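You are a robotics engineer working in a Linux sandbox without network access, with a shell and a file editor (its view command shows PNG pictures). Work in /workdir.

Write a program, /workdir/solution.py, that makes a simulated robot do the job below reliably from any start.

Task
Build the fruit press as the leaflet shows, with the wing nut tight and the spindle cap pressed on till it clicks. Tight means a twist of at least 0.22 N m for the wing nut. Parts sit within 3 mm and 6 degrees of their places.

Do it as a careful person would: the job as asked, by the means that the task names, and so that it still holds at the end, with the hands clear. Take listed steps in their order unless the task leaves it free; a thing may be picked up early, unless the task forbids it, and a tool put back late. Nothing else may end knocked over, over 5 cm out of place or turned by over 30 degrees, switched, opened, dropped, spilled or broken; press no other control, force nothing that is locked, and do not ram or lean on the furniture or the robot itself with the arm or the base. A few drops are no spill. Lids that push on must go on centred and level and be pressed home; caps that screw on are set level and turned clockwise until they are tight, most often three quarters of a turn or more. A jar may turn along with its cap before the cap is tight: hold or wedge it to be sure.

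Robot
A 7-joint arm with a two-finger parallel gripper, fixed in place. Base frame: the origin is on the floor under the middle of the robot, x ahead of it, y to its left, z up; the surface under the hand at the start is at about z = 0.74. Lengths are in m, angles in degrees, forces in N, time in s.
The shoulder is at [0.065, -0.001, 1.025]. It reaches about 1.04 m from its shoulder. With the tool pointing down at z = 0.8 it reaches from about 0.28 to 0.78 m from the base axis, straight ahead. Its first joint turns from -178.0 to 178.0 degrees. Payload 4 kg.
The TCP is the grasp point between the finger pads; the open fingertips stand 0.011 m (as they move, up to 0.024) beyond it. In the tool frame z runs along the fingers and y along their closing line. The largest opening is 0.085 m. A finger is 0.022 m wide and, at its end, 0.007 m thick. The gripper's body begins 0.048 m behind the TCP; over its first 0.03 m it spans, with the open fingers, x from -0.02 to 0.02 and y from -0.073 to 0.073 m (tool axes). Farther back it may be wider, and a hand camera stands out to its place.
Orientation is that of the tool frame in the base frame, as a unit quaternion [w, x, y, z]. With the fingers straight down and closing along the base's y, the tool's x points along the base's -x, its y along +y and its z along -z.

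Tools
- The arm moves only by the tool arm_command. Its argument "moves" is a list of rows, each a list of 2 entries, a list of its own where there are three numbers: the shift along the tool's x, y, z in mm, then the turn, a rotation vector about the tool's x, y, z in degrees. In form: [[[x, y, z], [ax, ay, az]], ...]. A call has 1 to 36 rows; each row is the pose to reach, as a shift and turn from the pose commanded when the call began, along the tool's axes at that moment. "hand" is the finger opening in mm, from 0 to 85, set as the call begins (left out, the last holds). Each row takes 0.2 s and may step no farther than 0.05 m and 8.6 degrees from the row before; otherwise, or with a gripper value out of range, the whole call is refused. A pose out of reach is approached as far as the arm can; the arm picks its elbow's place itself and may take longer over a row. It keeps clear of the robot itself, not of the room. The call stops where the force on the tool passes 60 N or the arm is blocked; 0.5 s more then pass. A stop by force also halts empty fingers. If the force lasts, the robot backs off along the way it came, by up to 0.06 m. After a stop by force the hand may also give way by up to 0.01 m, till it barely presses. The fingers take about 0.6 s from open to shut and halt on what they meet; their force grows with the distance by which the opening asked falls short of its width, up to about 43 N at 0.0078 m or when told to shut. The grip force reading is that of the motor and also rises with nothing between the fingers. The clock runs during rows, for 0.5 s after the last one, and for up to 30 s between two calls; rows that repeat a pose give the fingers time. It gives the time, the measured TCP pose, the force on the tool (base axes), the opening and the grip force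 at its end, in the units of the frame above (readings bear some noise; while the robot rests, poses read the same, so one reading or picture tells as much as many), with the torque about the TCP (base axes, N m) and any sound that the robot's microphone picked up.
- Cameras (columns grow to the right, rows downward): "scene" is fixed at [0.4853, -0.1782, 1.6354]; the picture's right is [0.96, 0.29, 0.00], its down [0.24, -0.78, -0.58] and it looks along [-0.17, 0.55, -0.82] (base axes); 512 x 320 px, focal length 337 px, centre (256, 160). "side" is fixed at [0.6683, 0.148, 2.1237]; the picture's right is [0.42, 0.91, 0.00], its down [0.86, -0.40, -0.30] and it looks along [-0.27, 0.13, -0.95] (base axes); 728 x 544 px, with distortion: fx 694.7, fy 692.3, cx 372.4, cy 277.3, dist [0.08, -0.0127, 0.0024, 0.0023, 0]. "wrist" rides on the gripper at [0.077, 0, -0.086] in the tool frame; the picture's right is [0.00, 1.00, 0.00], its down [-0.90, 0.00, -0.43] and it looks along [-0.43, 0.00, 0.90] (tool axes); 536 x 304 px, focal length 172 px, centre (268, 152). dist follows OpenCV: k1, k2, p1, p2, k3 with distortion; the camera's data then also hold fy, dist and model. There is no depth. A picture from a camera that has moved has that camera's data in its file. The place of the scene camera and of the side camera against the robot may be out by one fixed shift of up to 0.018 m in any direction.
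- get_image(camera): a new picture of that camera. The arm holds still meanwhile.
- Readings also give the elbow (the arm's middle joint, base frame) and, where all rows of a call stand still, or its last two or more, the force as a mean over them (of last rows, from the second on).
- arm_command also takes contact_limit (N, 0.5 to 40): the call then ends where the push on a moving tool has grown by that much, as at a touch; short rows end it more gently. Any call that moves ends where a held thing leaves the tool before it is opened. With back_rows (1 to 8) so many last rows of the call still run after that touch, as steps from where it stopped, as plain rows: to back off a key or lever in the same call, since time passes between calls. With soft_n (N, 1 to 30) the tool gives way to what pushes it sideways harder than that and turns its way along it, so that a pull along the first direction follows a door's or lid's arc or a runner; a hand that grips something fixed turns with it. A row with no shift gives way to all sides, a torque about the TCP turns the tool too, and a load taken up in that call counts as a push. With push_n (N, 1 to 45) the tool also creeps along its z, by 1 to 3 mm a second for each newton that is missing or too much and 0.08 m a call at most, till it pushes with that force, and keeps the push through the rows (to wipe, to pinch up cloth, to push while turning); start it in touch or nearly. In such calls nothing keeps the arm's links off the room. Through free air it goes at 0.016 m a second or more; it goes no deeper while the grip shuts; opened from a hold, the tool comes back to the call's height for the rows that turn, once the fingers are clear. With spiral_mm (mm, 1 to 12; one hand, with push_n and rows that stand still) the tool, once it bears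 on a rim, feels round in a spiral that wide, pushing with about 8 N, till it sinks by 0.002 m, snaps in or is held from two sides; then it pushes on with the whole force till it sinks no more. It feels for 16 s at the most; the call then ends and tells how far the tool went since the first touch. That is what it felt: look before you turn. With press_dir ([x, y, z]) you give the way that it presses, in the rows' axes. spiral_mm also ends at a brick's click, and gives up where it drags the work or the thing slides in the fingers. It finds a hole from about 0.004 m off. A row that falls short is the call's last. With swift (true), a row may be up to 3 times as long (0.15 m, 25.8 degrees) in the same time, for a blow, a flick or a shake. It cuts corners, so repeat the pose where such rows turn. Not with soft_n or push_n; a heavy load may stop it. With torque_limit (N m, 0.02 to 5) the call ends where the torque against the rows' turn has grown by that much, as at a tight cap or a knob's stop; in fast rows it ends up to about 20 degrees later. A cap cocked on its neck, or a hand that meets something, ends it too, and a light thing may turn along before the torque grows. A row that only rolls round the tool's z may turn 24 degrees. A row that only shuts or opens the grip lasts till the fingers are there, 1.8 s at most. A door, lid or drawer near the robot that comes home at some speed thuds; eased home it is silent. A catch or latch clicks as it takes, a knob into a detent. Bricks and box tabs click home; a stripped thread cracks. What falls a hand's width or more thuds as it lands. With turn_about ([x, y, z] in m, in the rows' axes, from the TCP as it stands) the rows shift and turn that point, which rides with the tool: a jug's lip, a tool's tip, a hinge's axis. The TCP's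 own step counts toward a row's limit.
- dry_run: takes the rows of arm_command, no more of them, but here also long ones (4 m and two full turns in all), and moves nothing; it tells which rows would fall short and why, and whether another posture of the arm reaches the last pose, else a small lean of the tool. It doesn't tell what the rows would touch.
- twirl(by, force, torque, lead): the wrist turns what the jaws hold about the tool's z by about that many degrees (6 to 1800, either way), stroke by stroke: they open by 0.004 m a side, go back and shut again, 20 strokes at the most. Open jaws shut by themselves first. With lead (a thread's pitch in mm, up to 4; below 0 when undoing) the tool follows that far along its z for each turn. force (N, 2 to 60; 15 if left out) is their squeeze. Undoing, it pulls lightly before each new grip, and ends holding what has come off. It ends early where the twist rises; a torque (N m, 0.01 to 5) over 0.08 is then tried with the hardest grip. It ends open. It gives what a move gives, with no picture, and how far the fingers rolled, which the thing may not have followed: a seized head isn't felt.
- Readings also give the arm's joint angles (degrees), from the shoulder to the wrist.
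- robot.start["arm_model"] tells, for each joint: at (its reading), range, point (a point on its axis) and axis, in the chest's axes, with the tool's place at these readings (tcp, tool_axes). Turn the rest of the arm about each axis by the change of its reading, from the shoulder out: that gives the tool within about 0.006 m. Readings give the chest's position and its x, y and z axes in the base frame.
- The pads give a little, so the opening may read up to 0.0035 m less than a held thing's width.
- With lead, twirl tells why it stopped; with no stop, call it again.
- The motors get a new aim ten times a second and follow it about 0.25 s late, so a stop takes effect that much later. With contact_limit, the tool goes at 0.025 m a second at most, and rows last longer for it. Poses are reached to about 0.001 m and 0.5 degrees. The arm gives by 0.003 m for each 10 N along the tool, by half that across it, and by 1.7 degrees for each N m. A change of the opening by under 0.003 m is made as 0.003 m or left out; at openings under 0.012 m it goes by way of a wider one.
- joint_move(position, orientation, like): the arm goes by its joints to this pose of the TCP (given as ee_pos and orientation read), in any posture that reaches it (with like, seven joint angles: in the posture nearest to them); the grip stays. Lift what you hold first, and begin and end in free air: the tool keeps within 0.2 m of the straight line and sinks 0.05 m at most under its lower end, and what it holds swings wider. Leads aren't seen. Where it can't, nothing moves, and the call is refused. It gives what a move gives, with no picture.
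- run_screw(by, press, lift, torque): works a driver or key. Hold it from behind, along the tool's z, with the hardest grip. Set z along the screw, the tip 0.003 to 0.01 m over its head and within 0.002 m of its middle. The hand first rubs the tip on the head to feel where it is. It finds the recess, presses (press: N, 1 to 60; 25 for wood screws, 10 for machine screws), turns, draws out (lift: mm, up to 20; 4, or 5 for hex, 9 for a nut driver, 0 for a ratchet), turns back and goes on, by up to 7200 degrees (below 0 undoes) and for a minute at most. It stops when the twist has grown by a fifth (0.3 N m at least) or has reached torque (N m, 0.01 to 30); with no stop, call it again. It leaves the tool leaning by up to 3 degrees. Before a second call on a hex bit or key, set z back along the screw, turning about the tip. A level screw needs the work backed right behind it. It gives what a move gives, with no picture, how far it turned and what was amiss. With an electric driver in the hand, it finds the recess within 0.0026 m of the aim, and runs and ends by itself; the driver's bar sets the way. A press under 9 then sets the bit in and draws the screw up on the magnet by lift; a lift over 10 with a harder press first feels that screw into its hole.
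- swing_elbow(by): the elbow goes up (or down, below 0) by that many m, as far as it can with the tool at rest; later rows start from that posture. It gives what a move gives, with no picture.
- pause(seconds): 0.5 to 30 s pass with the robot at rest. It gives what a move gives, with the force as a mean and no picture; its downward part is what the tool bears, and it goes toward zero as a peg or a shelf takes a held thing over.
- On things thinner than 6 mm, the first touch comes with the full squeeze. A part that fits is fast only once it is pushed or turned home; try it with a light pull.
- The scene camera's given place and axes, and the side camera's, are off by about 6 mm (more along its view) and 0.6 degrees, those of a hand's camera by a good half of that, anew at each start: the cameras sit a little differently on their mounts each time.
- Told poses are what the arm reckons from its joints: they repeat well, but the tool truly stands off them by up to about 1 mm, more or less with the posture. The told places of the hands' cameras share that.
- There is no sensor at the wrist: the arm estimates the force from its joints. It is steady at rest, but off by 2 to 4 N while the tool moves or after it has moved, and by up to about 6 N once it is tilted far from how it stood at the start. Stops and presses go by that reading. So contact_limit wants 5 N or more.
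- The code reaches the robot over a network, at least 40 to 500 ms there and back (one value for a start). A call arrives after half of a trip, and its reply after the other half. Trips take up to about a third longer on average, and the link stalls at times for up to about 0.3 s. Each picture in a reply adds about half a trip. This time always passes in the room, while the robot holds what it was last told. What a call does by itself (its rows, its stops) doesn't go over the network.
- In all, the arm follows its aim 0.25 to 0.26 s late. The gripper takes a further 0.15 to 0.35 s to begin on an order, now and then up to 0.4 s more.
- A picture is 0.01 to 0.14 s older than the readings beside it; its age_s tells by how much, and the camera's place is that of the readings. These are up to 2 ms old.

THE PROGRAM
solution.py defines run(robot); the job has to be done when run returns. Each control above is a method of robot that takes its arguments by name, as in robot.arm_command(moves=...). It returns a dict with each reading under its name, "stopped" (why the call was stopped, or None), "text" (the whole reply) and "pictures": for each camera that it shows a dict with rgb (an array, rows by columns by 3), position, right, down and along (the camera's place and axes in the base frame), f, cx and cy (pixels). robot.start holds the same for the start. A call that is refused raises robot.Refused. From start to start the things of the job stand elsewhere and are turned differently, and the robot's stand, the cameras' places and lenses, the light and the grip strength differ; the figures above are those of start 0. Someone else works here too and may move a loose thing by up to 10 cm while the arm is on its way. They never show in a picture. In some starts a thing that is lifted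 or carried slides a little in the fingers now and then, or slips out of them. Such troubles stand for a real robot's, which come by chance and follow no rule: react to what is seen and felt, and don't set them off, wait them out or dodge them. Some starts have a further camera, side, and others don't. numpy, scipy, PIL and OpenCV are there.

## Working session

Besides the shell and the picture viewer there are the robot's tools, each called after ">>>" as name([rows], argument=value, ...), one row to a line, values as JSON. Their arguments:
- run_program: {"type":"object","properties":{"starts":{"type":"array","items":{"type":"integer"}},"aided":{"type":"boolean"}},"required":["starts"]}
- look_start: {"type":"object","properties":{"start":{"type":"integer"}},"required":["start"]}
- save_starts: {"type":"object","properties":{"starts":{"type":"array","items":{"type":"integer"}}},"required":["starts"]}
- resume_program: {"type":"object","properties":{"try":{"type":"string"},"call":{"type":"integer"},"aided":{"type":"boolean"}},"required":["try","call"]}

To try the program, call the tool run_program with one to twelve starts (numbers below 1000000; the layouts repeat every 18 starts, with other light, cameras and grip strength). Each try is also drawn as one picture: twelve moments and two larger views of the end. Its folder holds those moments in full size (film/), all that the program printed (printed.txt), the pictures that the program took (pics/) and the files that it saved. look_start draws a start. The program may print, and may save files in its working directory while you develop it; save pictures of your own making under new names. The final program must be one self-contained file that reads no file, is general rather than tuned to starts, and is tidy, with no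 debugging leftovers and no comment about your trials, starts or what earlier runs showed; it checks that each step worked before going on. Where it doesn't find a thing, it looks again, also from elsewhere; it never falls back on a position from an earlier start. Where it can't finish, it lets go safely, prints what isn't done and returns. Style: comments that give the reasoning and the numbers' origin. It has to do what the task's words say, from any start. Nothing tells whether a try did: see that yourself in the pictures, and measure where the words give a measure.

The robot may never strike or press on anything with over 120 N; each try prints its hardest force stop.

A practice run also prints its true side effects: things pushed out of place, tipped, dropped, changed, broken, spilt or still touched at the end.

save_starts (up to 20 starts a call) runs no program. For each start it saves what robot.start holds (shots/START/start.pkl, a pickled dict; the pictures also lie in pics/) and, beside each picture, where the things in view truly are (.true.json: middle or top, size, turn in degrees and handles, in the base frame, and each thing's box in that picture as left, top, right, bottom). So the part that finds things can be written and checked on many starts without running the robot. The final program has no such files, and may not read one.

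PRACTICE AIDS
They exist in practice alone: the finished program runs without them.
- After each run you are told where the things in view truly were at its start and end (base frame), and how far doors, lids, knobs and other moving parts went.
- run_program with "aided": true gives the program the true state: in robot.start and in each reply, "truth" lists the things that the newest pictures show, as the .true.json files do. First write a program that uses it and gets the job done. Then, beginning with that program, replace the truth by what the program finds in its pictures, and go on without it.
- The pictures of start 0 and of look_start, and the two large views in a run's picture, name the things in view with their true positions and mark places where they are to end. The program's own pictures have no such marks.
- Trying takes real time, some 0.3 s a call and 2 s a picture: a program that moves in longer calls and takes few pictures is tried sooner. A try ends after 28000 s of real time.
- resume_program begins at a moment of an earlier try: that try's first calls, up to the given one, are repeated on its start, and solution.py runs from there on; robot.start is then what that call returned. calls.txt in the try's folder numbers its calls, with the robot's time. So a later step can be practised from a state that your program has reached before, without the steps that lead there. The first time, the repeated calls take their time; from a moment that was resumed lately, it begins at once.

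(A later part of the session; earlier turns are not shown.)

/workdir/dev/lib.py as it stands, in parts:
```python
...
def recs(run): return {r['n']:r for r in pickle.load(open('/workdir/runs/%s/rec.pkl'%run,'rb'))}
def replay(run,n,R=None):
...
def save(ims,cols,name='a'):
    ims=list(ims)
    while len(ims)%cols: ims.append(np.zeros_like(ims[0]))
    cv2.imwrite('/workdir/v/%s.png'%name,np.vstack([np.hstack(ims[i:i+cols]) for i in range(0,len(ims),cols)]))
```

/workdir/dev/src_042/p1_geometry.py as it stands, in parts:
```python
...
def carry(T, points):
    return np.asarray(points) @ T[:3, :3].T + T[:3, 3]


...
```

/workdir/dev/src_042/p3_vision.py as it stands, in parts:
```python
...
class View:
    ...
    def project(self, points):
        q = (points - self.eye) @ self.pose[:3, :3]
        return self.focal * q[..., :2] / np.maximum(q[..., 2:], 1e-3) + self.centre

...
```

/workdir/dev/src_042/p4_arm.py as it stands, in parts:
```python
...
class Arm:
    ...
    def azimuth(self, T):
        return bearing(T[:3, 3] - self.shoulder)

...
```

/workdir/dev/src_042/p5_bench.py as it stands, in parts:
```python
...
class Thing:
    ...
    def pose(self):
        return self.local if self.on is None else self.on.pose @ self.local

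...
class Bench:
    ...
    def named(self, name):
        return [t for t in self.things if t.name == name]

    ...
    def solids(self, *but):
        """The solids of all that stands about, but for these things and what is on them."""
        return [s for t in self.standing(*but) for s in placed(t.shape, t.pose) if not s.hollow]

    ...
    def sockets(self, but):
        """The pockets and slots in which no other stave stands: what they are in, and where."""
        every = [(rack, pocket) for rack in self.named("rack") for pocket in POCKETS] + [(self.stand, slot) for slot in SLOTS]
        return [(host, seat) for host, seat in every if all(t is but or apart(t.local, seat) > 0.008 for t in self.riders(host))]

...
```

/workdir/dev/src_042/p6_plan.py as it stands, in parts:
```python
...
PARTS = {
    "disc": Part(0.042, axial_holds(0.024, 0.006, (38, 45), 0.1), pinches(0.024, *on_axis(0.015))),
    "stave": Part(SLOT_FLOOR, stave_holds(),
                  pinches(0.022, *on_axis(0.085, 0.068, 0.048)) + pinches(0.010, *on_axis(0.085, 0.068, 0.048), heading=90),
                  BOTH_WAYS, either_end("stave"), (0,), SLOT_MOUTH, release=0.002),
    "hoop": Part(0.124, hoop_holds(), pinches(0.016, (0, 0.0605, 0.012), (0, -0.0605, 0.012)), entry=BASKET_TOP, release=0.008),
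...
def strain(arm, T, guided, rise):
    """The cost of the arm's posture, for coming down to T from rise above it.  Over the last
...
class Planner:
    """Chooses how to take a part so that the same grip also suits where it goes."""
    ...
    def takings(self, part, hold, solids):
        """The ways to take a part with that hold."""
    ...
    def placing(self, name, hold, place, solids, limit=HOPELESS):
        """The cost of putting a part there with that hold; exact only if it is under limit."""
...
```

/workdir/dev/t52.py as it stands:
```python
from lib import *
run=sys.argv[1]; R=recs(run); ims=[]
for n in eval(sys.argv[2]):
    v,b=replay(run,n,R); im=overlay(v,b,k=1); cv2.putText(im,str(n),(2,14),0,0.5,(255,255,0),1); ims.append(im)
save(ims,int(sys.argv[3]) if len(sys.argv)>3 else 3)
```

```bash
cd /workdir && cat src/p3*.py
```

```text
# --------------------------------------------------------------------------------------- vision

def ramp(v, zero, one):
    return np.clip((v - zero) / (one - zero), 0, 1)


def colour_maps(rgb, patch):
    """How much each pixel looks like each material, from 0 to 1.

    Light and colour cast vary, so colours are log ratios against the bench's wood.  The limits
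    lie midway between what the materials and the bench show.  patch is a piece of the bench,
    in px, that is much larger than a stave.
    """
    log = np.log(cv2.GaussianBlur(rgb.astype(np.float32), (0, 0), 0.6) + 8)
    tones = np.stack([log[..., 0] - log[..., 1], log[..., 1] - log[..., 2], log[..., 1]], -1)
    orange = (abs(tones - (0.29, 0.6, 5.0)) < (0.17, 0.3, 0.8)).all(-1)
    bench = np.median(tones[orange], 0) if orange.sum() > 3000 else (0.29, 0.45, 5.0)
    red, yellow, light = np.moveaxis(tones - bench, -1, 0)
    maps = {
        "red": ramp(red - yellow, 0.5, 0.75) * ramp(red, -0.05, 0.1) * ramp(light, -2.6, -2.2),
        "black": np.maximum(ramp(light, -0.5, -0.9) * ramp(red + yellow, 0.15, -0.15), ramp(light, -1.4, -1.8) * ramp(red, 0.5, 0.35)),
        "wood": ramp(red, 0.08, 0.2) * ramp(red, 0.8, 0.6) * ramp(yellow, -0.28, -0.15) * ramp(light, -0.05, -0.35),
        "pale": ramp(red + yellow, -0.22, -0.38) * ramp(red, -0.08, -0.16) * ramp(light, -0.8, -0.5),
        "yellow": ramp(yellow - 2 * red, 0.25, 0.5) * ramp(yellow, -0.05, 0.15),
        "bench": ramp(np.hypot(red, 0.7 * yellow), 0.24, 0.14) * ramp(light, -1.0, -0.6),
    }
    # Oak that faces the light is only 0.055 ruddier than the bench round it.  Shadows and grain
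    # change this mix of the three tones least, by about 0.01.
    timber = ramp(red, -0.16, -0.1) * ramp(yellow - 0.2 * red, -0.28, -0.18) * ramp(red - yellow, 0.6, 0.45) * ramp(light, -2.6, -2.2)
    ruddy, usual = cv2.GaussianBlur(red - 0.32 * yellow + 0.15 * light, (0, 0), 0.7), 0
    for limit in (0.08, 0.03, 0.03):
        weight = timber * (ruddy - usual < limit)
        usual = cv2.blur(ruddy * weight, (patch, patch)) / (cv2.blur(weight, (patch, patch)) + 0.05)
    maps["wood"] = np.maximum(maps["wood"], timber * ramp(ruddy - usual, 0.015, 0.04))
    gleam = ramp(red, -0.08, -0.16) * ramp(light, 0.05, 0.25) * ramp(yellow - red, -0.15, 0)
    mirrored_bench = ramp(yellow - red, 0.08, 0.25) * ramp(yellow, 0.25, 0.4)
    maps["brass"] = np.max([maps["yellow"], gleam, mirrored_bench], 0)
    return {name: m.astype(np.float32) for name, m in maps.items()}


def sample(image, uv, method=cv2.INTER_LINEAR):
    """The image's values at any array of pixel positions; 0 outside it."""
    flat = uv.reshape(-1, 2).astype(np.float32)
    rows = np.pad(flat, ((0, -len(flat) % 1024), (0, 0))).reshape(-1, 1024, 2)
    values = cv2.remap(image, rows, None, method)
    return values.reshape(-1, *image.shape[2:])[:len(flat)].reshape(uv.shape[:-1] + image.shape[2:])


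class View:
    """One picture of the wrist camera, with where the camera and the hand were."""

    def __init__(self, picture, tool, gap, mount):
        self.rgb, self.tool, self.gap = np.asarray(picture["rgb"]), tool, gap
        self.told = shift(*picture["position"])
        axes = np.array([picture[k] for k in ("right", "down", "along")], float).T
        self.told[:3, :3] = Rotation.from_matrix(axes).as_matrix()
        self.focal = np.array([picture["f"], picture.get("fy", picture["f"])])
        self.centre = np.array([picture["cx"], picture["cy"]]) - 0.5   # told from the pixel's corner
        self.linear = ((self.rgb / 255.0) ** 2.2).astype(np.float32)   # edges blur evenly in linear light
        self.colours, self.kept = colour_maps(self.rgb, int(0.12 * picture["f"] / (self.told[2, 3] - BENCH))), {}
        self.hand = placed(hand_in_view(gap), tool)
        self.remount(mount)
        self.clear = cv2.erode(self.free_of(self.hand), np.ones((9, 9)), borderValue=0)

    def remount(self, mount):
        """mount: how the camera really sits against where it is told to be."""
        self.pose = self.told @ nudge(mount)
        self.eye = self.pose[:3, 3]

    def project(self, points):
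        q = (points - self.eye) @ self.pose[:3, :3]
        return self.focal * q[..., :2] / np.maximum(q[..., 2:], 1e-3) + self.centre

    def rays(self, uv):
        return np.c_[(uv - self.centre) / self.focal, np.ones(len(uv))] @ self.pose[:3, :3].T

    def free_of(self, solids):
        """1 for the pixels outside the solids' outlines, 0 for those inside."""
        free = np.ones(self.rgb.shape[:2], np.float32)
        for solid in solids:
            corners = solid.surface(0.05)
            corners = corners[(corners - self.eye) @ self.pose[:3, 2] > 0.01]
            if len(corners):
                cv2.fillConvexPoly(free, cv2.convexHull(self.project(corners).round().astype(np.int32)), 0)
        return free

    def expect(self, solids, colour):
        """What the known solids leave to be explained.  Per pixel: how far along the camera's axis
        the first of them is (10 m for none), likeness to the colour, and whether that tells anything."""
        size = self.rgb.shape[1::-1]
        depth, telling = np.full(size[::-1], 10, np.float32), np.ones(size[::-1], np.float32)
        for solid in solids:
            uv = self.project(grid(*zip(solid.low, solid.high)))
            (left, top), (right, bottom) = (np.clip(a, 0, size).astype(int) for a in (uv.min(0), uv.max(0) + 1))
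            box = np.s_[top:bottom, left:right]
            meets = solid.meets(self.eye, self.rays(grid(np.arange(left, right), np.arange(top, bottom)))).reshape(right - left, bottom - top).T
            telling[box][meets < depth[box]] = solid.colour not in (colour, None)   # steel and print show any colour
            depth[box] = np.minimum(depth[box], meets)
        seen = self.colours[colour]
        if colour == "wood":   # before something known, oak need not differ from the bench
            seen = np.maximum(seen, self.colours["bench"] * (cv2.dilate(depth, np.ones((5, 5))) < 10))
        return depth, seen, cv2.erode(telling, np.ones((3, 3)))

    def probe_map(self, colour, known=()):
        """Per pixel: likeness to the colour, likeness to the bench, and being neither the hand
        nor one of the known solids."""
        free = self.clear * self.free_of(known)
        return np.dstack([self.colours[colour] * free, self.colours["bench"] * free, free])

    def slopes(self):
        """Per pixel, the products xx, xy and yy of the colours' relative slopes."""
        if "slopes" not in self.kept:
            log = np.log(cv2.GaussianBlur(self.linear, (0, 0), 0.8) + 0.01)
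            dy, dx = np.gradient(log, axis=(0, 1))
            self.kept["slopes"] = np.dstack([(a * b).mean(2) for a, b in ((dx, dx), (dx, dy), (dy, dy))])
        return self.kept["slopes"]

    def edges(self, solids, around):
        """Points on the solids' edges that this picture shows, and the edges' directions."""
        step = max(0.002, 2.5 * norm(solids[0].at[:3, 3] - self.eye) / self.focal[0])   # some 2.5 px
        points, along = (np.vstack(a) for a in zip(*[s.edges(self.eye, step) for s in solids]))
        uv = self.project(points)
        keep = ((uv > 6) & (uv < np.array(self.rgb.shape[1::-1]) - 7)).all(1)
        keep &= norm(self.project(points + 0.001 * along) - uv, axis=1) > 0.1   # not seen end-on
        keep[keep] = ~hidden(points[keep], self.eye, solids + around + self.hand)
        return points[keep], along[keep]

    def across(self, points, along):
        uv = self.project(points)
        run = self.project(points + 1e-4 * along) - uv
        return uv, run[:, ::-1] * (-1, 1) / norm(run, axis=1)[:, None]

    def contrast(self, uv, normal, offsets):
        """Relative change of colour over 1.5 px along the normals, at offsets 0.5 px apart."""
        line = np.arange(offsets[0] - 0.75, offsets[-1] + 1, 0.5)[:, None] * normal[:, None] + uv[:, None]
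        side = normal[:, None, ::-1] * (-0.6, 0.6)
        profile = sum(sample(self.linear, line + s * side, cv2.INTER_CUBIC) for s in (-1, 1)) / 2
        return norm(profile[:, 3:] - profile[:, :-3], axis=2), norm(profile, axis=2)

    def snap(self, points, along, span):
        """For each edge point, the clearest edge of the picture within span px across it."""
        uv, normal = self.across(points, along)
        offsets = np.arange(-span - 0.5, span + 0.75, 0.5)
        change, level = self.contrast(uv, normal, offsets)
        before, here, after = change[:, :-2], change[:, 1:-1], change[:, 2:]
        strength = here / (np.maximum(level[:, 1:-4], level[:, 4:-1]) + 0.01) * (here >= before) * (here > after)
        best = (strength * np.exp(-0.5 * (offsets[1:-1] / span) ** 2)).argmax(1)
        a, b, c, strength = (m[np.arange(len(uv)), best] for m in (before, here, after, strength))
        offset = offsets[1:-1][best] + np.clip(0.25 * (a - c) / np.minimum(a - 2 * b + c, -1e-9), -0.5, 0.5)
        # wood grain and noise stay under a contrast of 0.1
        return uv + offset[:, None] * normal, normal, ramp(strength, 0.06, 0.25)


def solve(misses, x, spread, scale, worth):
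    """A few steps of robust least squares.  misses(x) gives px errors and their weights; spread
    is how far each unknown is believed to lie from 0, and scale the error that counts as large.
    Points of one edge err alike, so all together count as no more than worth separate ones."""
    for _ in range(3):
        error, weight = misses(x)
        slope = np.stack([(misses(x + 0.01 * d)[0] - error) / 0.01 for d in np.diag(spread) if d.any()], 1)
        weight = weight / (1 + (error / scale) ** 2) * min(1, worth / len(error)) / 0.5 ** 2   # a point is good to 0.5 px
        free = spread > 0
        normal = slope.T @ (slope * weight[:, None]) + np.eye(free.sum())
        x = x.copy()
        x[free] -= spread[free] * np.linalg.solve(normal, slope.T @ (weight * error) + x[free] / spread[free])
    error, weight = misses(x)
    return x, np.mean((weight > 0.3) & (abs(error) < 0.7))


def fit(views, shape, T, spread, around=(), pivot=None, spans=(3, 2, 1.5)):
    """Moves a thing from the pose T till its edges lie on the pictures' edges.

    spread tells how far it may be off along and about the axes of the frame pivot.
    Gives the pose and the share of its visible edges that were matched.
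    """
    pivot = shift(*T[:3, 3]) if pivot is None else pivot
    local, spread, x, share = inv(pivot) @ T, np.array(spread, float), np.zeros(6), 0.0
    for span in spans:
        now = pivot @ nudge(x) @ local
        matches = []
        for view in views:
            points, along = view.edges(placed(shape, now), list(around))
            if len(points) > 5:
                matches.append((view, carry(inv(now), points), *view.snap(points, along, span)))
        if not matches:
            return T, 0.0

        def misses(x):
            pose = pivot @ nudge(x) @ local
            error = [((v.project(carry(pose, p)) - uv) * n).sum(1) for v, p, uv, n, _ in matches]
            return np.concatenate(error), np.concatenate([m[4] for m in matches])

        x, share = solve(misses, x, spread, span / 4, 40 * len(matches))
    return pivot @ nudge(x) @ local, share


def align(views, shape, T, tries, around=()):
    """Of the poses in tries, all near T, the one that lays the most edge points on edges.
    It brings a thing close enough for fit()."""
    score = np.zeros(len(tries))
    for view in views:
        points, along = view.edges(placed(shape, T), list(around))
        if len(points) > 5:
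            points, along = (a[::1 + len(a) // 150] for a in (points, along))
            normal = view.across(points, along)[1]
            tried = carry(inv(T), points) @ tries[:, :3, :3].transpose(0, 2, 1) + tries[:, None, :3, 3]
            slopes = sample(view.slopes(), view.project(tried))
            energy = (slopes * np.c_[normal[:, 0] ** 2, 2 * normal.prod(1), normal[:, 1] ** 2]).sum(-1)
            strength = np.sqrt(np.maximum(energy, 0))
            score += (strength / (strength + 0.12)).sum(1)
    return tries[score.argmax()] if score.any() else T


def variants(T, pivot, *axes):
    """T, moved along and about the axes of the frame pivot by all mixes of the six lists of values."""
    return pivot @ nudges(grid(*map(np.atleast_1d, axes))) @ inv(pivot) @ T


def nearby(T, reach, turn=0.0, middle=None):
    """Poses round T: level shifts up to reach, with turns up to turn about the vertical through middle."""
    shifts = np.linspace(-reach, reach, 13)
    return variants(T, shift(*(T[:3, 3] if middle is None else middle)), shifts, shifts, 0, 0, 0, np.linspace(-turn, turn, 13 if turn else 1))


def refit(views, shape, T, tries, spread, around=(), pivot=None):
    """Fits a thing from T, or from one of the poses in tries if that matches clearly better."""
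    stayed, moved = (fit(views, shape, P, spread, around, pivot) for P in (T, align(views, shape, T, tries, around)))
    return moved if moved[1] > stayed[1] + 0.08 else stayed


STAND_MARKS = [socket(s) for s in SLOTS] + [Tube(r, 0.04, SLOT_MOUTH, hollow=True) for r in (0.048, 0.070)]
SPINDLE_END = Tube(0.005, 0.19, SPINDLE_TOP)


def calibrate(views, T):
    """Finds how the camera sits on its mount, and the stand's pose, from views all round it."""
    stand = SHAPES["stand"]
    # At first every view places the stand for itself, as they disagree by the mount's error.
    poses = [align([v], STAND_MARKS, T, nearby(T, 0.010, 6), placed(stand, T)) for v in views]
    poses = [fit([v], STAND_MARKS, P, (0.004,) * 3 + (0, 0, 4), placed(stand, P))[0] for v, P in zip(views, poses)]
    # The mount is stated to be off by some 3 mm and 0.35 degrees.
    spread, x = np.array([0.003] * 3 + [0.4] * 3 + [0.01, 0.01, 0.0003, 0.05, 0.05, 5]), np.zeros(12)
    for stage, (span, scale) in enumerate(((2, 5), (2, 1), (3, 1), (3, 0.7), (2, 0.5), (1.5, 0.4))):
        # The spindle's end is much nearer than the slots, which tells a shift from a turn.
        marks, matches = STAND_MARKS + [SPINDLE_END] * (stage > 1), []
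        for view, pose in zip(views, poses):
            points, along = view.edges(placed(marks, pose), placed(stand, pose))
            if len(points) > 5:
                matches.append((view, carry(inv(pose), points), *view.snap(points, along, span)))

        def misses(x):
            error = []
            for view, points, uv, normal, _ in matches:
                view.remount(x[:6])
                error.append(((view.project(carry(T @ nudge(x[6:]), points)) - uv) * normal).sum(1))
            return np.concatenate(error), np.concatenate([m[4] for m in matches])

        x, share = solve(misses, x, spread, scale, np.inf)
        poses = [T @ nudge(x[6:])] * len(views)
    return x[:6], poses[0], share


def is_round(shape, T):
    return all(isinstance(s, Tube) for s in painted(shape)) and tilt_of(T) % 179 < 1


def spot(views, shape, places, known, turns=None):
    """The eight likeliest poses of an upright thing among places on the bench, by its colour alone."""
    solids = painted(shape)
    colour, size = solids[0].colour, max(s.bound + norm(s.at[:2, 3]) for s in solids)
    step = max(0.003, size / 14)
    inside = np.vstack([s.surface(step) for s in solids])
    inside = inside[~hidden(inside, 10 * Z, solids)]
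    level = np.median(inside[:, 2])
    beside = grid(*[ticks(-size - 0.02, size + 0.02, step)] * 2, [level])
    away = KDTree(np.vstack([s.surface(0.002) for s in solids])[:, :2]).query(beside[:, :2])[0]
    beside = beside[(away > 0.005) & (away < 0.007 + step)]
    inside, beside = (p[np.random.default_rng(0).permutation(len(p))[:60]] for p in (inside, beside))
    maps = [view.probe_map(colour, known) for view in views]

    def score(places, angle, n):
        total, weights = np.zeros(len(places)), np.zeros(len(places))
        for view, probes in zip(views, maps):
            on, off = (sample(probes, view.project(carry(spin(Z, angle), p[:n]) + places[:, None])).mean(1)
                       for p in (inside, beside))
            sight = view.eye - places
            weight = ramp(on[:, 2], 0.5, 0.9) * (sight[:, 2] / norm(sight, axis=1)) ** 4   # steep views hide least
            on, off = on / (on[:, 2:] + 1e-6), off / (off[:, 2:] + 1e-6)
            total += weight * (on[:, 0] * (0.6 + 0.4 * off[:, 1]) - 0.7 * off[:, 0])
            weights += weight
        return total / (weights + 0.03)

    if turns is None and not is_round(shape, UPRIGHT):
        turns = steps(0, 180, np.degrees(0.007 / size))
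        middles = [sample(cv2.blur(m[..., 0], (5, 5)), v.project(places + level * Z)) for v, m in zip(views, maps)]
        places = places[np.max(middles, 0) > 0.15]
    turns = np.array([0.0] if turns is None else turns)
    if not len(places):
        return []
    # A few probes at every place first, then all of them where those look promising.
    rough = np.max([score(places, a, 12) for a in turns[::3]], 0)
    places = places[np.argsort(-rough)[:1000]]
    scores = np.array([score(places, a, 60) for a in turns])
    angles, scores, found = turns[scores.argmax(0)], scores.max(0), []
    while len(found) < 8 and scores.max() > 0.1:
        best = scores.argmax()
        found.append(shift(*places[best]) @ spin(Z, angles[best]))
        scores[norm(places - places[best], axis=1) < 0.01 + 0.6 * norm(inside[:, :2], axis=1).max()] = 0
    return found


def likeness(views, shape, T, around=()):
    """How well a thing's outline holds its colour in and leaves it out beside, up to 1."""
    solids = placed(shape, T)
    coloured = painted(solids)
    skin, tally = np.vstack([s.surface(0.01) for s in coloured]), np.zeros((2, 3))
    before = list(around) + [s for s in solids if s.at[2, 3] > skin[:, 2].max()]
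    for view in views:
        uv = view.project(skin)
        low, high = np.maximum(uv.min(0) - 8, 0), np.minimum(uv.max(0) + 8, view.rgb.shape[1::-1])
        if (high - low < 10).any():
            continue
        axes = [np.arange(a, b, 1 + (high - low).max() // 90) for a, b in zip(low, high)]
        uv, size = grid(*axes), [len(a) for a in axes]
        rays, depths = view.rays(uv), norm(skin - view.eye, axis=1)
        rays /= norm(rays, axis=1)[:, None]
        mask = hidden(view.eye + rays * (depths.max() + 0.001), view.eye, coloured).reshape(size).astype(np.uint8)
        inside = cv2.erode(mask, np.ones((2, 2))).ravel() > 0
        beside = (cv2.dilate(mask, np.ones((9, 9))) > cv2.dilate(mask, np.ones((3, 3)))).ravel()
        values = sample(view.probe_map(shape[0].colour), uv)
        # Pixels tell nothing where something else is in front, or where the colour is to be seen anyway.
        others = in_sight(before, view.eye, rays)
        meets = np.array([np.full(len(uv), 10)] + [s.meets(view.eye, rays) for s in others])
        alike = np.uint8([0] + [s.colour in (shape[0].colour, None) for s in others])
        if shape[0].colour == "wood":
            backed = cv2.erode((meets.min(0) < 10).astype(np.uint8).reshape(size), np.ones((5, 5))).ravel()
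            values[:, 0] = np.maximum(values[:, 0], values[:, 1] * backed)
        anyway = cv2.dilate(alike[meets.argmin(0)].reshape(size), np.ones((3, 3))).ravel()
        values[(meets.min(0) < depths.mean()) | (anyway > 0)] = 0
        tally += values[inside].sum(0), values[beside].sum(0)
    (on, _, seen), (off, bench, near) = tally
    return on / (seen + 10) * (0.7 + 0.3 * bench / (near + 10)) - off / (near + 10)


def settle(views, shape, T, around=(), reach=0.006):
    """Refines the rough pose of a thing on the bench.  Gives the pose and a score: the mean of
    how well its edges and its colours match."""
    size, middle = max(s.bound + norm(s.at[:2, 3]) for s in shape), (T @ shape[0].at)[:3, 3]
    turn = 0 if is_round(shape, T) else min(15, np.degrees(4 * reach / size))
    T = align(views, shape, T, nearby(T, reach, turn, middle), around)
    T, share = fit(views, shape, T, (0.004, 0.004, 0, 0, 0, 4 * bool(turn)), around, shift(*middle))
    return T, (share + likeness(views, shape, T, around)) / 2


def find_spout(views, T, step, around=()):
    """The stand's slots repeat every 30 degrees and are faint from afar.  Its spout tells how it
    is turned; that is tried in steps from the pose T."""
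    tray, spout = placed(SHAPES["stand"][:3], T), SHAPES["stand"][3:4]
    return max((T @ spin(Z, a) for a in range(0, 360, step)), key=lambda P: likeness(views, spout, P, tray + list(around)))


def find_leaflet(views, places, turns):
    """The leaflet is too big to be seen whole.  Gives the pose in which the most of its outline
    is white just inside and not white just outside."""
    face = SHAPES["leaflet"][0]
    rim = grid(ticks(-1, 0.2, 0.15), ticks(-1, 1, 0.15), [0])
    rim = rim[(abs(rim) > 0.99).any(1)]
    inner, outer = (carry(face.at, rim * (face.half + margin)) for margin in (-0.01, 0.01))
    scores = np.zeros((len(turns), len(places)))
    for view in views:
        probes = view.probe_map("pale")
        for row, angle in zip(scores, turns):
            on, off = (sample(probes, view.project(carry(spin(Z, angle), p) + places[:, None])) for p in (inner, outer))
            row += ((on[..., 0] - off[..., 0]) * on[..., 2] * off[..., 2]).sum(1)
    turn, place = np.unravel_index(scores.argmax(), scores.shape)
    return shift(*places[place]) @ spin(Z, turns[turn])


class Evidence:
    """Where in space the pictures show a part's colour that no known thing accounts for.
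    It finds a part however it has fallen."""

    def __init__(self, views, name, known, near, reach):
        self.views, self.name, self.shape, self.known = views, name, SHAPES[name], known
        self.rng, self.cell = np.random.default_rng(0), max(0.002, reach / 60)
        self.low, high = (near[0] - reach, near[1] - reach, BENCH - 0.006), (near[0] + reach, near[1] + reach, BENCH + 0.245)
        axes = [np.arange(a, b, self.cell) for a, b in zip(self.low, high)]
        self.places = grid(*[ticks(a[0], a[-1], 0.004) for a in axes[:2]], [BENCH])
        self.cells = grid(*axes).reshape(*map(len, axes), 3)
        self.colour = self.vote(self.shape[0].colour)
        self.taken = self.cells[..., 2] < BENCH - 0.001
        for solid in known:
            box = tuple(slice(*np.searchsorted(a, (b, c))) for a, b, c in zip(axes, solid.low, solid.high))
            self.taken[box] |= solid.distance(self.cells[box]) < -0.001
        self.room = distance_transform_edt(~self.taken) * self.cell
        # Probes in the part's frame: in its coloured solids, 6 mm outside them, and on its skin.
        space = self.rng.uniform(skin_of(name).min(0) - 0.01, skin_of(name).max(0) + 0.01, (20000, 3))
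        away = np.min([s.distance(space) for s in painted(self.shape)], 0)
        self.inside, self.beside = space[away < -0.001][:50], space[abs(away - 0.006) < 0.002][:50]
        self.skin, self.middle = self.rng.choice(skin_of(name), 50), self.inside.mean(0)
        self.levers = np.radians(np.sqrt(self.inside.var(0) @ (1 - np.eye(3))))   # m per degree about each axis

    def vote(self, colour):
        """Per cell: 1 if all pictures show the colour there, 0 if none can tell, -1 if they show another."""
        votes, witnesses, square = 0.0, 1, np.ones((3, 3))
        for view in self.views:
            depth, coloured, telling = view.expect(self.known, colour)
            coloured = ramp(coloured, 0.1, 0.6)
            vote = coloured * cv2.erode(telling, square) - 1.5 * (1 - cv2.dilate(coloured, square))
            maps = sample(np.dstack([vote, cv2.erode(depth, square) * view.clear]), view.project(self.cells), cv2.INTER_NEAREST)
            seen = (self.cells - view.eye) @ view.pose[:3, 2] < maps[..., 1]
            votes, witnesses = votes + maps[..., 0] * seen, witnesses + seen
        return np.clip(1.25 * votes / witnesses, -1, 1)

    def at(self, values, poses, probes):
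        """Per pose, the values at the probes."""
        index = np.rint((probes @ poses[:, :3, :3].transpose(0, 2, 1) + poses[:, None, :3, 3] - self.low) / self.cell)
        return values.ravel()[np.ravel_multi_index(np.moveaxis(index.astype(int), -1, 0), values.shape, mode="clip")]

    def promise(self, poses):
        """Good poses fill the coloured space, have no more of it all round, and rest on
        something without reaching into it."""
        return (self.at(self.colour, poses, self.inside).mean(1) - 0.7 * self.at(self.colour, poses, self.beside).clip(0).mean(1)
                - 2 * self.at(self.taken, poses, 0.8 * self.skin + 0.2 * self.middle).mean(1)
                - ramp(self.at(self.room, poses, self.skin).min(1), 0.005, 0.025))

    def jiggled(self, poses, step, lie=None):
        """Each of the poses, moved at random by about step.  With lie, they turn about the vertical only."""
        moves = self.rng.normal(0, step, (len(poses), 6)) / np.r_[1, 1, 1, self.levers]
        if lie is not None:
            moves[:, 3:] = np.outer(moves[:, 3:] @ lie[2, :3], lie[2, :3])
        return poses @ shift(*self.middle) @ nudges(moves) @ shift(*-self.middle)

    def rough_poses(self, count, lie=None):
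        """Random poses on the coloured cells, improved step by step.  Gives the best that differ."""
        seeds, n = self.cells[(self.colour > 0.3) & ~self.taken & (self.room < 0.06)], 40000
        if not len(seeds):
            return []
        poses = np.tile(np.eye(4), (n, 1, 1))
        poses[:, :3, :3] = (Rotation.random(n, self.rng).as_matrix() if lie is None else
                            Rotation.from_rotvec(np.outer(self.rng.uniform(-np.pi, np.pi, n), Z)).as_matrix() @ lie[:3, :3])
        poses[:, :3, 3] = self.rng.choice(seeds, n) - (poses[:, :3, :3] @ self.rng.choice(self.inside, n)[..., None])[..., 0]
        poses = poses[np.argsort(-self.promise(poses))[:400 if lie is None else 150]]
        for step in np.geomspace(9 * self.levers.max() + 0.001, 0.0005, 14):
            tried = np.array([poses] + [self.jiggled(poses, step, lie) for _ in range(19)])
            scores = self.promise(tried.reshape(-1, 4, 4)).reshape(20, -1)
            poses, scores = tried[scores.argmax(0), np.arange(len(poses))], scores.max(0)
        found, outline = [], KDTree(skin_of(self.name))
        for T in poses[np.argsort(-scores)[:(scores > 0).sum()]]:
            if len(found) < count and all(outline.query(carry(inv(P) @ T, self.skin))[0].max() > 0.004 for P in found):
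                found.append(T)
        return found

    def judge(self, T, share, seated=False):
        """The score of a fitted pose.  It takes edges and colour alike to score well."""
        score = np.sqrt(share * max(0, likeness(self.views, self.shape, T, self.known)))
        score *= ramp(self.at(self.colour, T[None], self.inside).mean(), -0.2, 0.4)
        if seated:   # a seat holds a part in just this pose, which makes it likelier
            return max(score + 0.22, share - 0.25)
        # Known things may have been shoved a few mm by the fall.
        points = carry(T, skin_of(self.name, 0.004))
        room = min([points[:, 2].min() - BENCH] + [s.distance(points).min() + 0.003 for s in self.known
                                                   if (s.low < points.max(0) + 0.01).all() and (s.high > points.min(0) - 0.01).all()])
        return score - 0.3 * ramp(-room, 0.001, 0.008) - 0.3 * ramp(room, 0.006, 0.015)

    def fit_freely(self, T):
        T, share = fit(self.views, self.shape, T, (0.003,) * 3 + (8,) * 3, self.known, shift(*carry(T, self.middle)), (3, 3, 2, 1.5))
        return self.judge(T, share), T

    def fit_level(self, T):
        """Fits a part that lies level.  Lying squarely is likelier than any other one pose."""
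        height, middle = carry(T, skin_of(self.name))[:, 2].min() - BENCH, carry(T, self.middle)
        on_bench, shifts = height < 0.007, ticks(-0.004, 0.004, 0.001)
        T = raised(T, -height * on_bench)
        tries = variants(T, shift(*middle), shifts, shifts, 0 if on_bench else 1.5 * shifts, 0, 0, ticks(-8, 8, 2))
        spread = (0.003, 0.003, 0, 0, 0, 8) if on_bench else (0.003, 0.003, 0.003, 1, 1, 8)
        T, share = fit(self.views, self.shape, align(self.views, self.shape, T, tries, self.known), spread, self.known, shift(*middle))
        return self.judge(T, share) + 0.04, T

    def poses(self, hunches=()):
        """Scores and poses, best first."""
        found = [self.fit_freely(T) for T in self.rough_poses(12) + list(hunches)]
        for _ in range(3 * bool(found)):   # an edge is easily taken for its neighbour, so the best fit is shaken
            found += [self.fit_freely(T) for T in self.jiggled(np.array([max(found, key=first)[1]] * 8), 0.002)]
        for lie in LIES[self.name]:
            poses = self.rough_poses(4, lie) + [T @ lie for T in spot(self.views, placed(self.shape, lie), self.places, self.known)[:4]]
            found += [self.fit_level(T) for T in poses]
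        return sorted(found, key=first, reverse=True)
```

```bash
cd /workdir/dev && python3 t52.py 043_start8013 "(152,154,156,158,168,170)" 2
```

```text
(no output)
```

View /workdir/v/a.png

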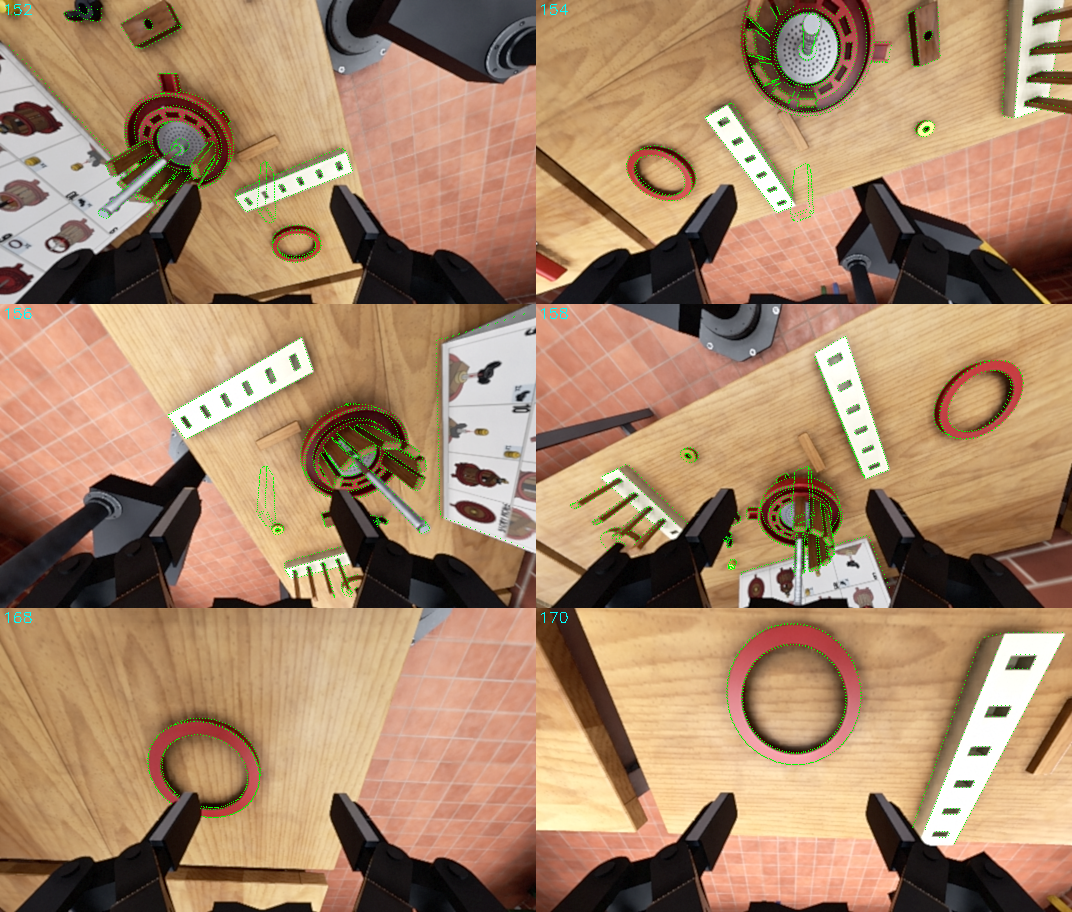

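```bash
cd /workdir/dev && cat > t60.py <<'EOF'
from lib import *
run='043_start8013'; R=recs(run); ims=[]; ims2=[]
for n in (152,154,156,158,160,162,164,166):
    v,b=replay(run,n,R); uv=v.project(np.array([0.31,0.53,0.745])).astype(int); w=50 if n<160 else 90
    x0,y0=np.clip(uv-w,0,(536-2*w,304-2*w)); box=np.s_[y0:y0+2*w,x0:x0+2*w]
    ims.append(cv2.resize(v.rgb[box][...,::-1],(260,260),interpolation=cv2.INTER_CUBIC))
    ims2.append(cv2.resize(np.dstack([255*v.colours['wood'][box]]*3).astype(np.uint8),(260,260),interpolation=cv2.INTER_NEAREST))
save(ims[:4]+ims2[:4]+ims[4:]+ims2[4:],4)
EOF
python3 t60.py; tail -5 ../runs/043_start8013/printed.txt; ls
```

```text
Stopped, as the stave does not get into its place.  Not fitted: stave, hoop, plate, block, collar, nut, cap
disc+25 stave+570 stave+35 
t 6177
D.pkl
base.py
blk.py
cal.pkl
cal0.npy
cfg.py
drop.py
drop2.py
ds.py
e1.py
e10.py
e11.py
e12.py
e13.py
e14.py
e15.py
e16.py
e17.py
e18.py
e19.py
e2.py
e3.py
e4.py
e5.py
e6.py
e7.py
e8.py
e9.py
ed.py
ep.py
far.py
hand.py
hook.py
lg.sh
lib.py
m1.py
m1b.py
m2.py
m3.py
m4.py
m5.py
meas.py
mkresume.py
ov.py
p.py
r38.sh
resume.py
sh.sh
solution_029.py
src_019
src_024
src_026
src_028
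src_038
src_040
src_041
src_042
states.py
t1.py
t10.py
t11.py
t12.py
t13.py
t14.py
t15.py
t16.py
t17.py
t18.py
t19.py
t2.py
t20.py
t21.py
t22.py
t23.py
t24.py
t25.py
t26.py
t27.py
t28.py
t29.py
t3.py
t30.py
t31.py
t32.py
t33.py
t34.py
t35.py
t36.py
t37.py
t38.py
t4.py
t40.py
t41.py
t42.py
t43.py
t44.py
t45.py
t46.py
t47.py
t48.py
t49.py
t5.py
t50.py
t51.py
t52.py
t53.py
t54.py
t55.py
t56.py
t57.py
t6.py
t60.py
t7.py
t8.py
t9.py
tr.sh
v1.py
v2.py
```

View /workdir/v/a.png

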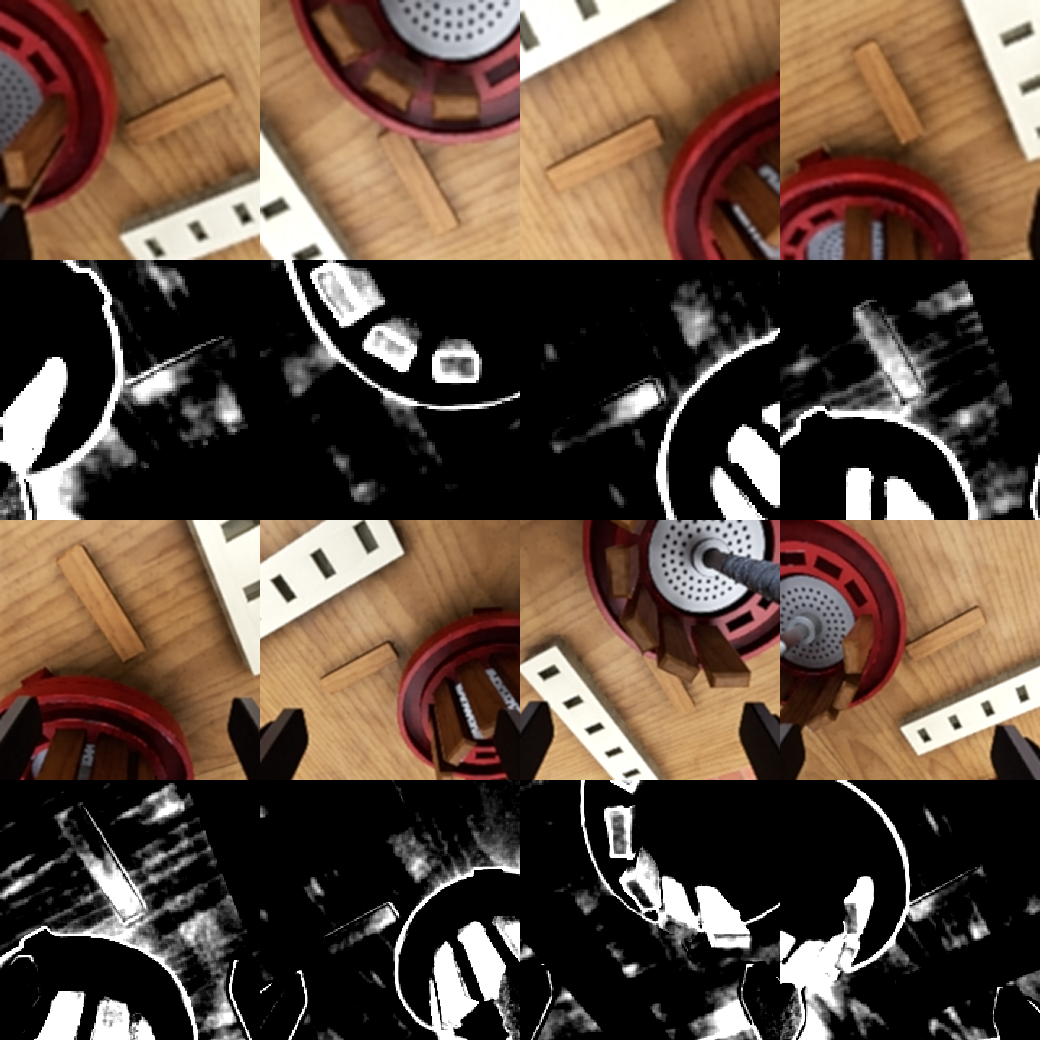

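```bash
cd /workdir/dev && cat > t61.py <<'EOF'
from lib import *
for run,n0 in (('043_start8018',185),('043_start8019',None)):
    R=recs(run); ns=list(R)
    if n0 is None: n0=ns[-8]
    for n in ns:
        if n<n0: continue
        v,b=replay(run,n,R)
        st=[t for t in b.named('stave') if t.on is None]
        if st: break
    part=st[0]; P=Planner(b); S=b.solids(part)
    print(run,n,part.middle,'axis',part.pose[:3,2],'az',b.arm.azimuth(part.pose),'stand',b.stand.pose[:3,3])
    free=[(h,s) for h,s in b.sockets(part)]
    print([(h.name,np.round(carry(h.pose,s[:3,3]),2)[:2].tolist()) for h,s in free])
    kind=PARTS['stave']
    rests=P.rests(part)
    racks=[p for p in rests if p.host]
    for hold in kind.holds+kind.pinches:
        tk=min(P.takings(part,hold,S),key=first)
        if tk.cost<25:
            pl=min((P.placing('stave',hold,p,S),k) for k,p in enumerate(racks))
            if pl[0]+tk.cost<45:
                T=racks[pl[1]].pose@hold.tool
                print('pitch %.0f w %.0f holdcost %.1f take %.1f place %.1f'%(np.degrees(np.arctan2(-hold.tool[2,0],-hold.tool[2,2])),1000*hold.width,hold.cost,tk.cost,pl[0]),'z',round(hold.tool[2,3],3),'placecost %.1f strain %.1f'%(racks[pl[1]].cost,strain(b.arm,T,0.016,0.04)),racks[pl[1]].pose[:2,3])
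EOF
python3 t61.py 2>&1 | awk 'NR<=60'
```

```text
043_start8018 190 [0.1952 0.4385 0.745 ] axis [ 0.9135 -0.4067  0.    ] az 78.68094431241194 stand [0.3876 0.5063 0.74  ]
[('rack', [0.18, 0.66]), ('rack', [0.21, 0.7]), ('rack', [0.55, 0.23]), ('rack', [0.58, 0.25]), ('rack', [0.62, 0.28]), ('rack', [0.66, 0.3]), ('stand', [0.38, 0.56]), ('stand', [0.35, 0.55]), ('stand', [0.33, 0.53]), ('stand', [0.33, 0.5]), ('stand', [0.34, 0.47]), ('stand', [0.37, 0.45]), ('stand', [0.4, 0.45])]
pitch -110 w 22 holdcost 2.5 take 3.7 place 41.3 z 0.085 placecost 1.3 strain 40.0 [0.5467 0.2286]
pitch -100 w 22 holdcost 1.5 take 2.9 place 41.3 z 0.088 placecost 1.3 strain 40.0 [0.5467 0.2286]
pitch -100 w 22 holdcost 2.5 take 3.6 place 41.3 z 0.089 placecost 1.3 strain 40.0 [0.5467 0.2286]
pitch -90 w 22 holdcost 1.0 take 2.3 place 41.3 z 0.085 placecost 1.3 strain 40.0 [0.5467 0.2286]
pitch -90 w 22 holdcost 1.5 take 2.8 place 41.3 z 0.092 placecost 1.3 strain 40.0 [0.5467 0.2286]
pitch -90 w 22 holdcost 1.5 take 2.8 place 41.3 z 0.078 placecost 1.3 strain 40.0 [0.5467 0.2286]
pitch -90 w 22 holdcost 2.5 take 3.5 place 41.3 z 0.093 placecost 1.3 strain 40.0 [0.5467 0.2286]
pitch -90 w 22 holdcost 2.5 take 3.5 place 41.3 z 0.077 placecost 1.3 strain 40.0 [0.5467 0.2286]
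pitch 90 w 22 holdcost 1.0 take 2.3 place 41.3 z 0.085 placecost 1.3 strain 40.0 [0.5467 0.2286]
pitch 90 w 22 holdcost 1.5 take 2.8 place 41.3 z 0.078 placecost 1.3 strain 40.0 [0.5467 0.2286]
pitch 90 w 22 holdcost 1.5 take 2.8 place 41.3 z 0.092 placecost 1.3 strain 40.0 [0.5467 0.2286]
pitch 90 w 22 holdcost 2.5 take 3.5 place 41.3 z 0.077 placecost 1.3 strain 40.0 [0.5467 0.2286]
pitch 90 w 22 holdcost 2.5 take 3.5 place 41.3 z 0.093 placecost 1.3 strain 40.0 [0.5467 0.2286]
pitch 100 w 22 holdcost 1.5 take 2.9 place 41.3 z 0.088 placecost 1.3 strain 40.0 [0.5467 0.2286]
pitch 100 w 22 holdcost 2.5 take 3.6 place 41.3 z 0.089 placecost 1.3 strain 40.0 [0.5467 0.2286]
pitch 110 w 22 holdcost 2.5 take 3.7 place 41.3 z 0.085 placecost 1.3 strain 40.0 [0.5467 0.2286]
pitch -110 w 22 holdcost 2.5 take 3.7 place 41.3 z 0.068 placecost 1.3 strain 40.0 [0.5467 0.2286]
pitch -100 w 22 holdcost 1.5 take 2.9 place 41.3 z 0.071 placecost 1.3 strain 40.0 [0.5467 0.2286]
pitch -100 w 22 holdcost 2.5 take 3.6 place 41.3 z 0.072 placecost 1.3 strain 40.0 [0.5467 0.2286]
pitch -90 w 22 holdcost 1.0 take 2.3 place 41.3 z 0.068 placecost 1.3 strain 40.0 [0.5467 0.2286]
pitch -90 w 22 holdcost 1.5 take 2.8 place 41.3 z 0.075 placecost 1.3 strain 40.0 [0.5467 0.2286]
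pitch -90 w 22 holdcost 1.5 take 2.8 place 41.3 z 0.061 placecost 1.3 strain 40.0 [0.5467 0.2286]
pitch -90 w 22 holdcost 2.5 take 3.5 place 41.3 z 0.076 placecost 1.3 strain 40.0 [0.5467 0.2286]
pitch -90 w 22 holdcost 2.5 take 3.5 place 41.3 z 0.06 placecost 1.3 strain 40.0 [0.5467 0.2286]
pitch 90 w 22 holdcost 1.0 take 2.3 place 41.3 z 0.068 placecost 1.3 strain 40.0 [0.5467 0.2286]
pitch 90 w 22 holdcost 1.5 take 2.8 place 41.3 z 0.061 placecost 1.3 strain 40.0 [0.5467 0.2286]
pitch 90 w 22 holdcost 1.5 take 2.8 place 41.3 z 0.075 placecost 1.3 strain 40.0 [0.5467 0.2286]
pitch 90 w 22 holdcost 2.5 take 3.5 place 41.3 z 0.06 placecost 1.3 strain 40.0 [0.5467 0.2286]
pitch 90 w 22 holdcost 2.5 take 3.5 place 41.3 z 0.076 placecost 1.3 strain 40.0 [0.5467 0.2286]
pitch 100 w 22 holdcost 1.5 take 2.9 place 41.3 z 0.071 placecost 1.3 strain 40.0 [0.5467 0.2286]
pitch 100 w 22 holdcost 2.5 take 3.6 place 41.3 z 0.072 placecost 1.3 strain 40.0 [0.5467 0.2286]
pitch 110 w 22 holdcost 2.5 take 3.7 place 41.3 z 0.068 placecost 1.3 strain 40.0 [0.5467 0.2286]
pitch -110 w 22 holdcost 2.5 take 3.7 place 41.3 z 0.048 placecost 1.3 strain 40.0 [0.5467 0.2286]
pitch -100 w 22 holdcost 1.5 take 2.9 place 41.3 z 0.051 placecost 1.3 strain 40.0 [0.5467 0.2286]
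pitch -100 w 22 holdcost 2.5 take 3.6 place 41.3 z 0.052 placecost 1.3 strain 40.0 [0.5467 0.2286]
pitch -90 w 22 holdcost 1.0 take 2.3 place 41.3 z 0.048 placecost 1.3 strain 40.0 [0.5467 0.2286]
pitch -90 w 22 holdcost 1.5 take 2.8 place 41.3 z 0.055 placecost 1.3 strain 40.0 [0.5467 0.2286]
pitch -90 w 22 holdcost 1.5 take 2.8 place 41.3 z 0.041 placecost 1.3 strain 40.0 [0.5467 0.2286]
pitch -90 w 22 holdcost 2.5 take 3.5 place 41.3 z 0.056 placecost 1.3 strain 40.0 [0.5467 0.2286]
pitch -90 w 22 holdcost 2.5 take 3.5 place 41.3 z 0.04 placecost 1.3 strain 40.0 [0.5467 0.2286]
pitch -40 w 22 holdcost 2.5 take 13.9 place 6.4 z 0.059 placecost 3.9 strain 0.5 [0.207  0.6973]
pitch 90 w 22 holdcost 1.0 take 2.3 place 41.3 z 0.048 placecost 1.3 strain 40.0 [0.5467 0.2286]
pitch 90 w 22 holdcost 1.5 take 2.8 place 41.3 z 0.041 placecost 1.3 strain 40.0 [0.5467 0.2286]
pitch 90 w 22 holdcost 1.5 take 2.8 place 41.3 z 0.055 placecost 1.3 strain 40.0 [0.5467 0.2286]
pitch 90 w 22 holdcost 2.5 take 3.5 place 41.3 z 0.04 placecost 1.3 strain 40.0 [0.5467 0.2286]
pitch 90 w 22 holdcost 2.5 take 3.5 place 41.3 z 0.056 placecost 1.3 strain 40.0 [0.5467 0.2286]
pitch 100 w 22 holdcost 1.5 take 2.9 place 41.3 z 0.051 placecost 1.3 strain 40.0 [0.5467 0.2286]
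pitch 100 w 22 holdcost 2.5 take 3.6 place 41.3 z 0.052 placecost 1.3 strain 40.0 [0.5467 0.2286]
pitch 110 w 22 holdcost 2.5 take 3.7 place 41.3 z 0.048 placecost 1.3 strain 40.0 [0.5467 0.2286]
043_start8019 365 [0.2698 0.4671 0.7878] axis [ 0.8668 -0.4986  0.    ] az 71.04496653264673 stand [0.4569 0.4512 0.74  ]
[('rack', [0.56, 0.23]), ('rack', [0.59, 0.26]), ('rack', [0.62, 0.29]), ('rack', [0.24, 0.64]), ('rack', [0.26, 0.67]), ('stand', [0.46, 0.51]), ('stand', [0.43, 0.5]), ('stand', [0.41, 0.49]), ('stand', [0.4, 0.46]), ('stand', [0.4, 0.43]), ('stand', [0.42, 0.41]), ('stand', [0.45, 0.39]), ('stand', [0.48, 0.4])]
pitch -45 w 22 holdcost 2.7 take 8.7 place 4.4 z 0.098 placecost 3.5 strain 0.9 [0.2637 0.672 ]
pitch 45 w 22 holdcost 2.7 take 3.3 place 7.4 z 0.098 placecost 3.5 strain 0.9 [0.2637 0.672 ]
pitch -150 w 22 holdcost 0.0 take 3.2 place 41.1 z 0.072 placecost 1.1 strain 40.0 [0.5582 0.23  ]
pitch -150 w 22 holdcost 1.5 take 3.8 place 41.1 z 0.071 placecost 1.1 strain 40.0 [0.5582 0.23  ]
pitch -140 w 22 holdcost 0.0 take 0.4 place 41.1 z 0.073 placecost 1.1 strain 40.0 [0.5582 0.23  ]
pitch -140 w 22 holdcost 1.0 take 1.4 place 41.1 z 0.07 placecost 1.1 strain 40.0 [0.5582 0.23  ]
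pitch -140 w 22 holdcost 1.5 take 1.9 place 41.1 z 0.074 placecost 1.1 strain 40.0 [0.5582 0.23  ]
```

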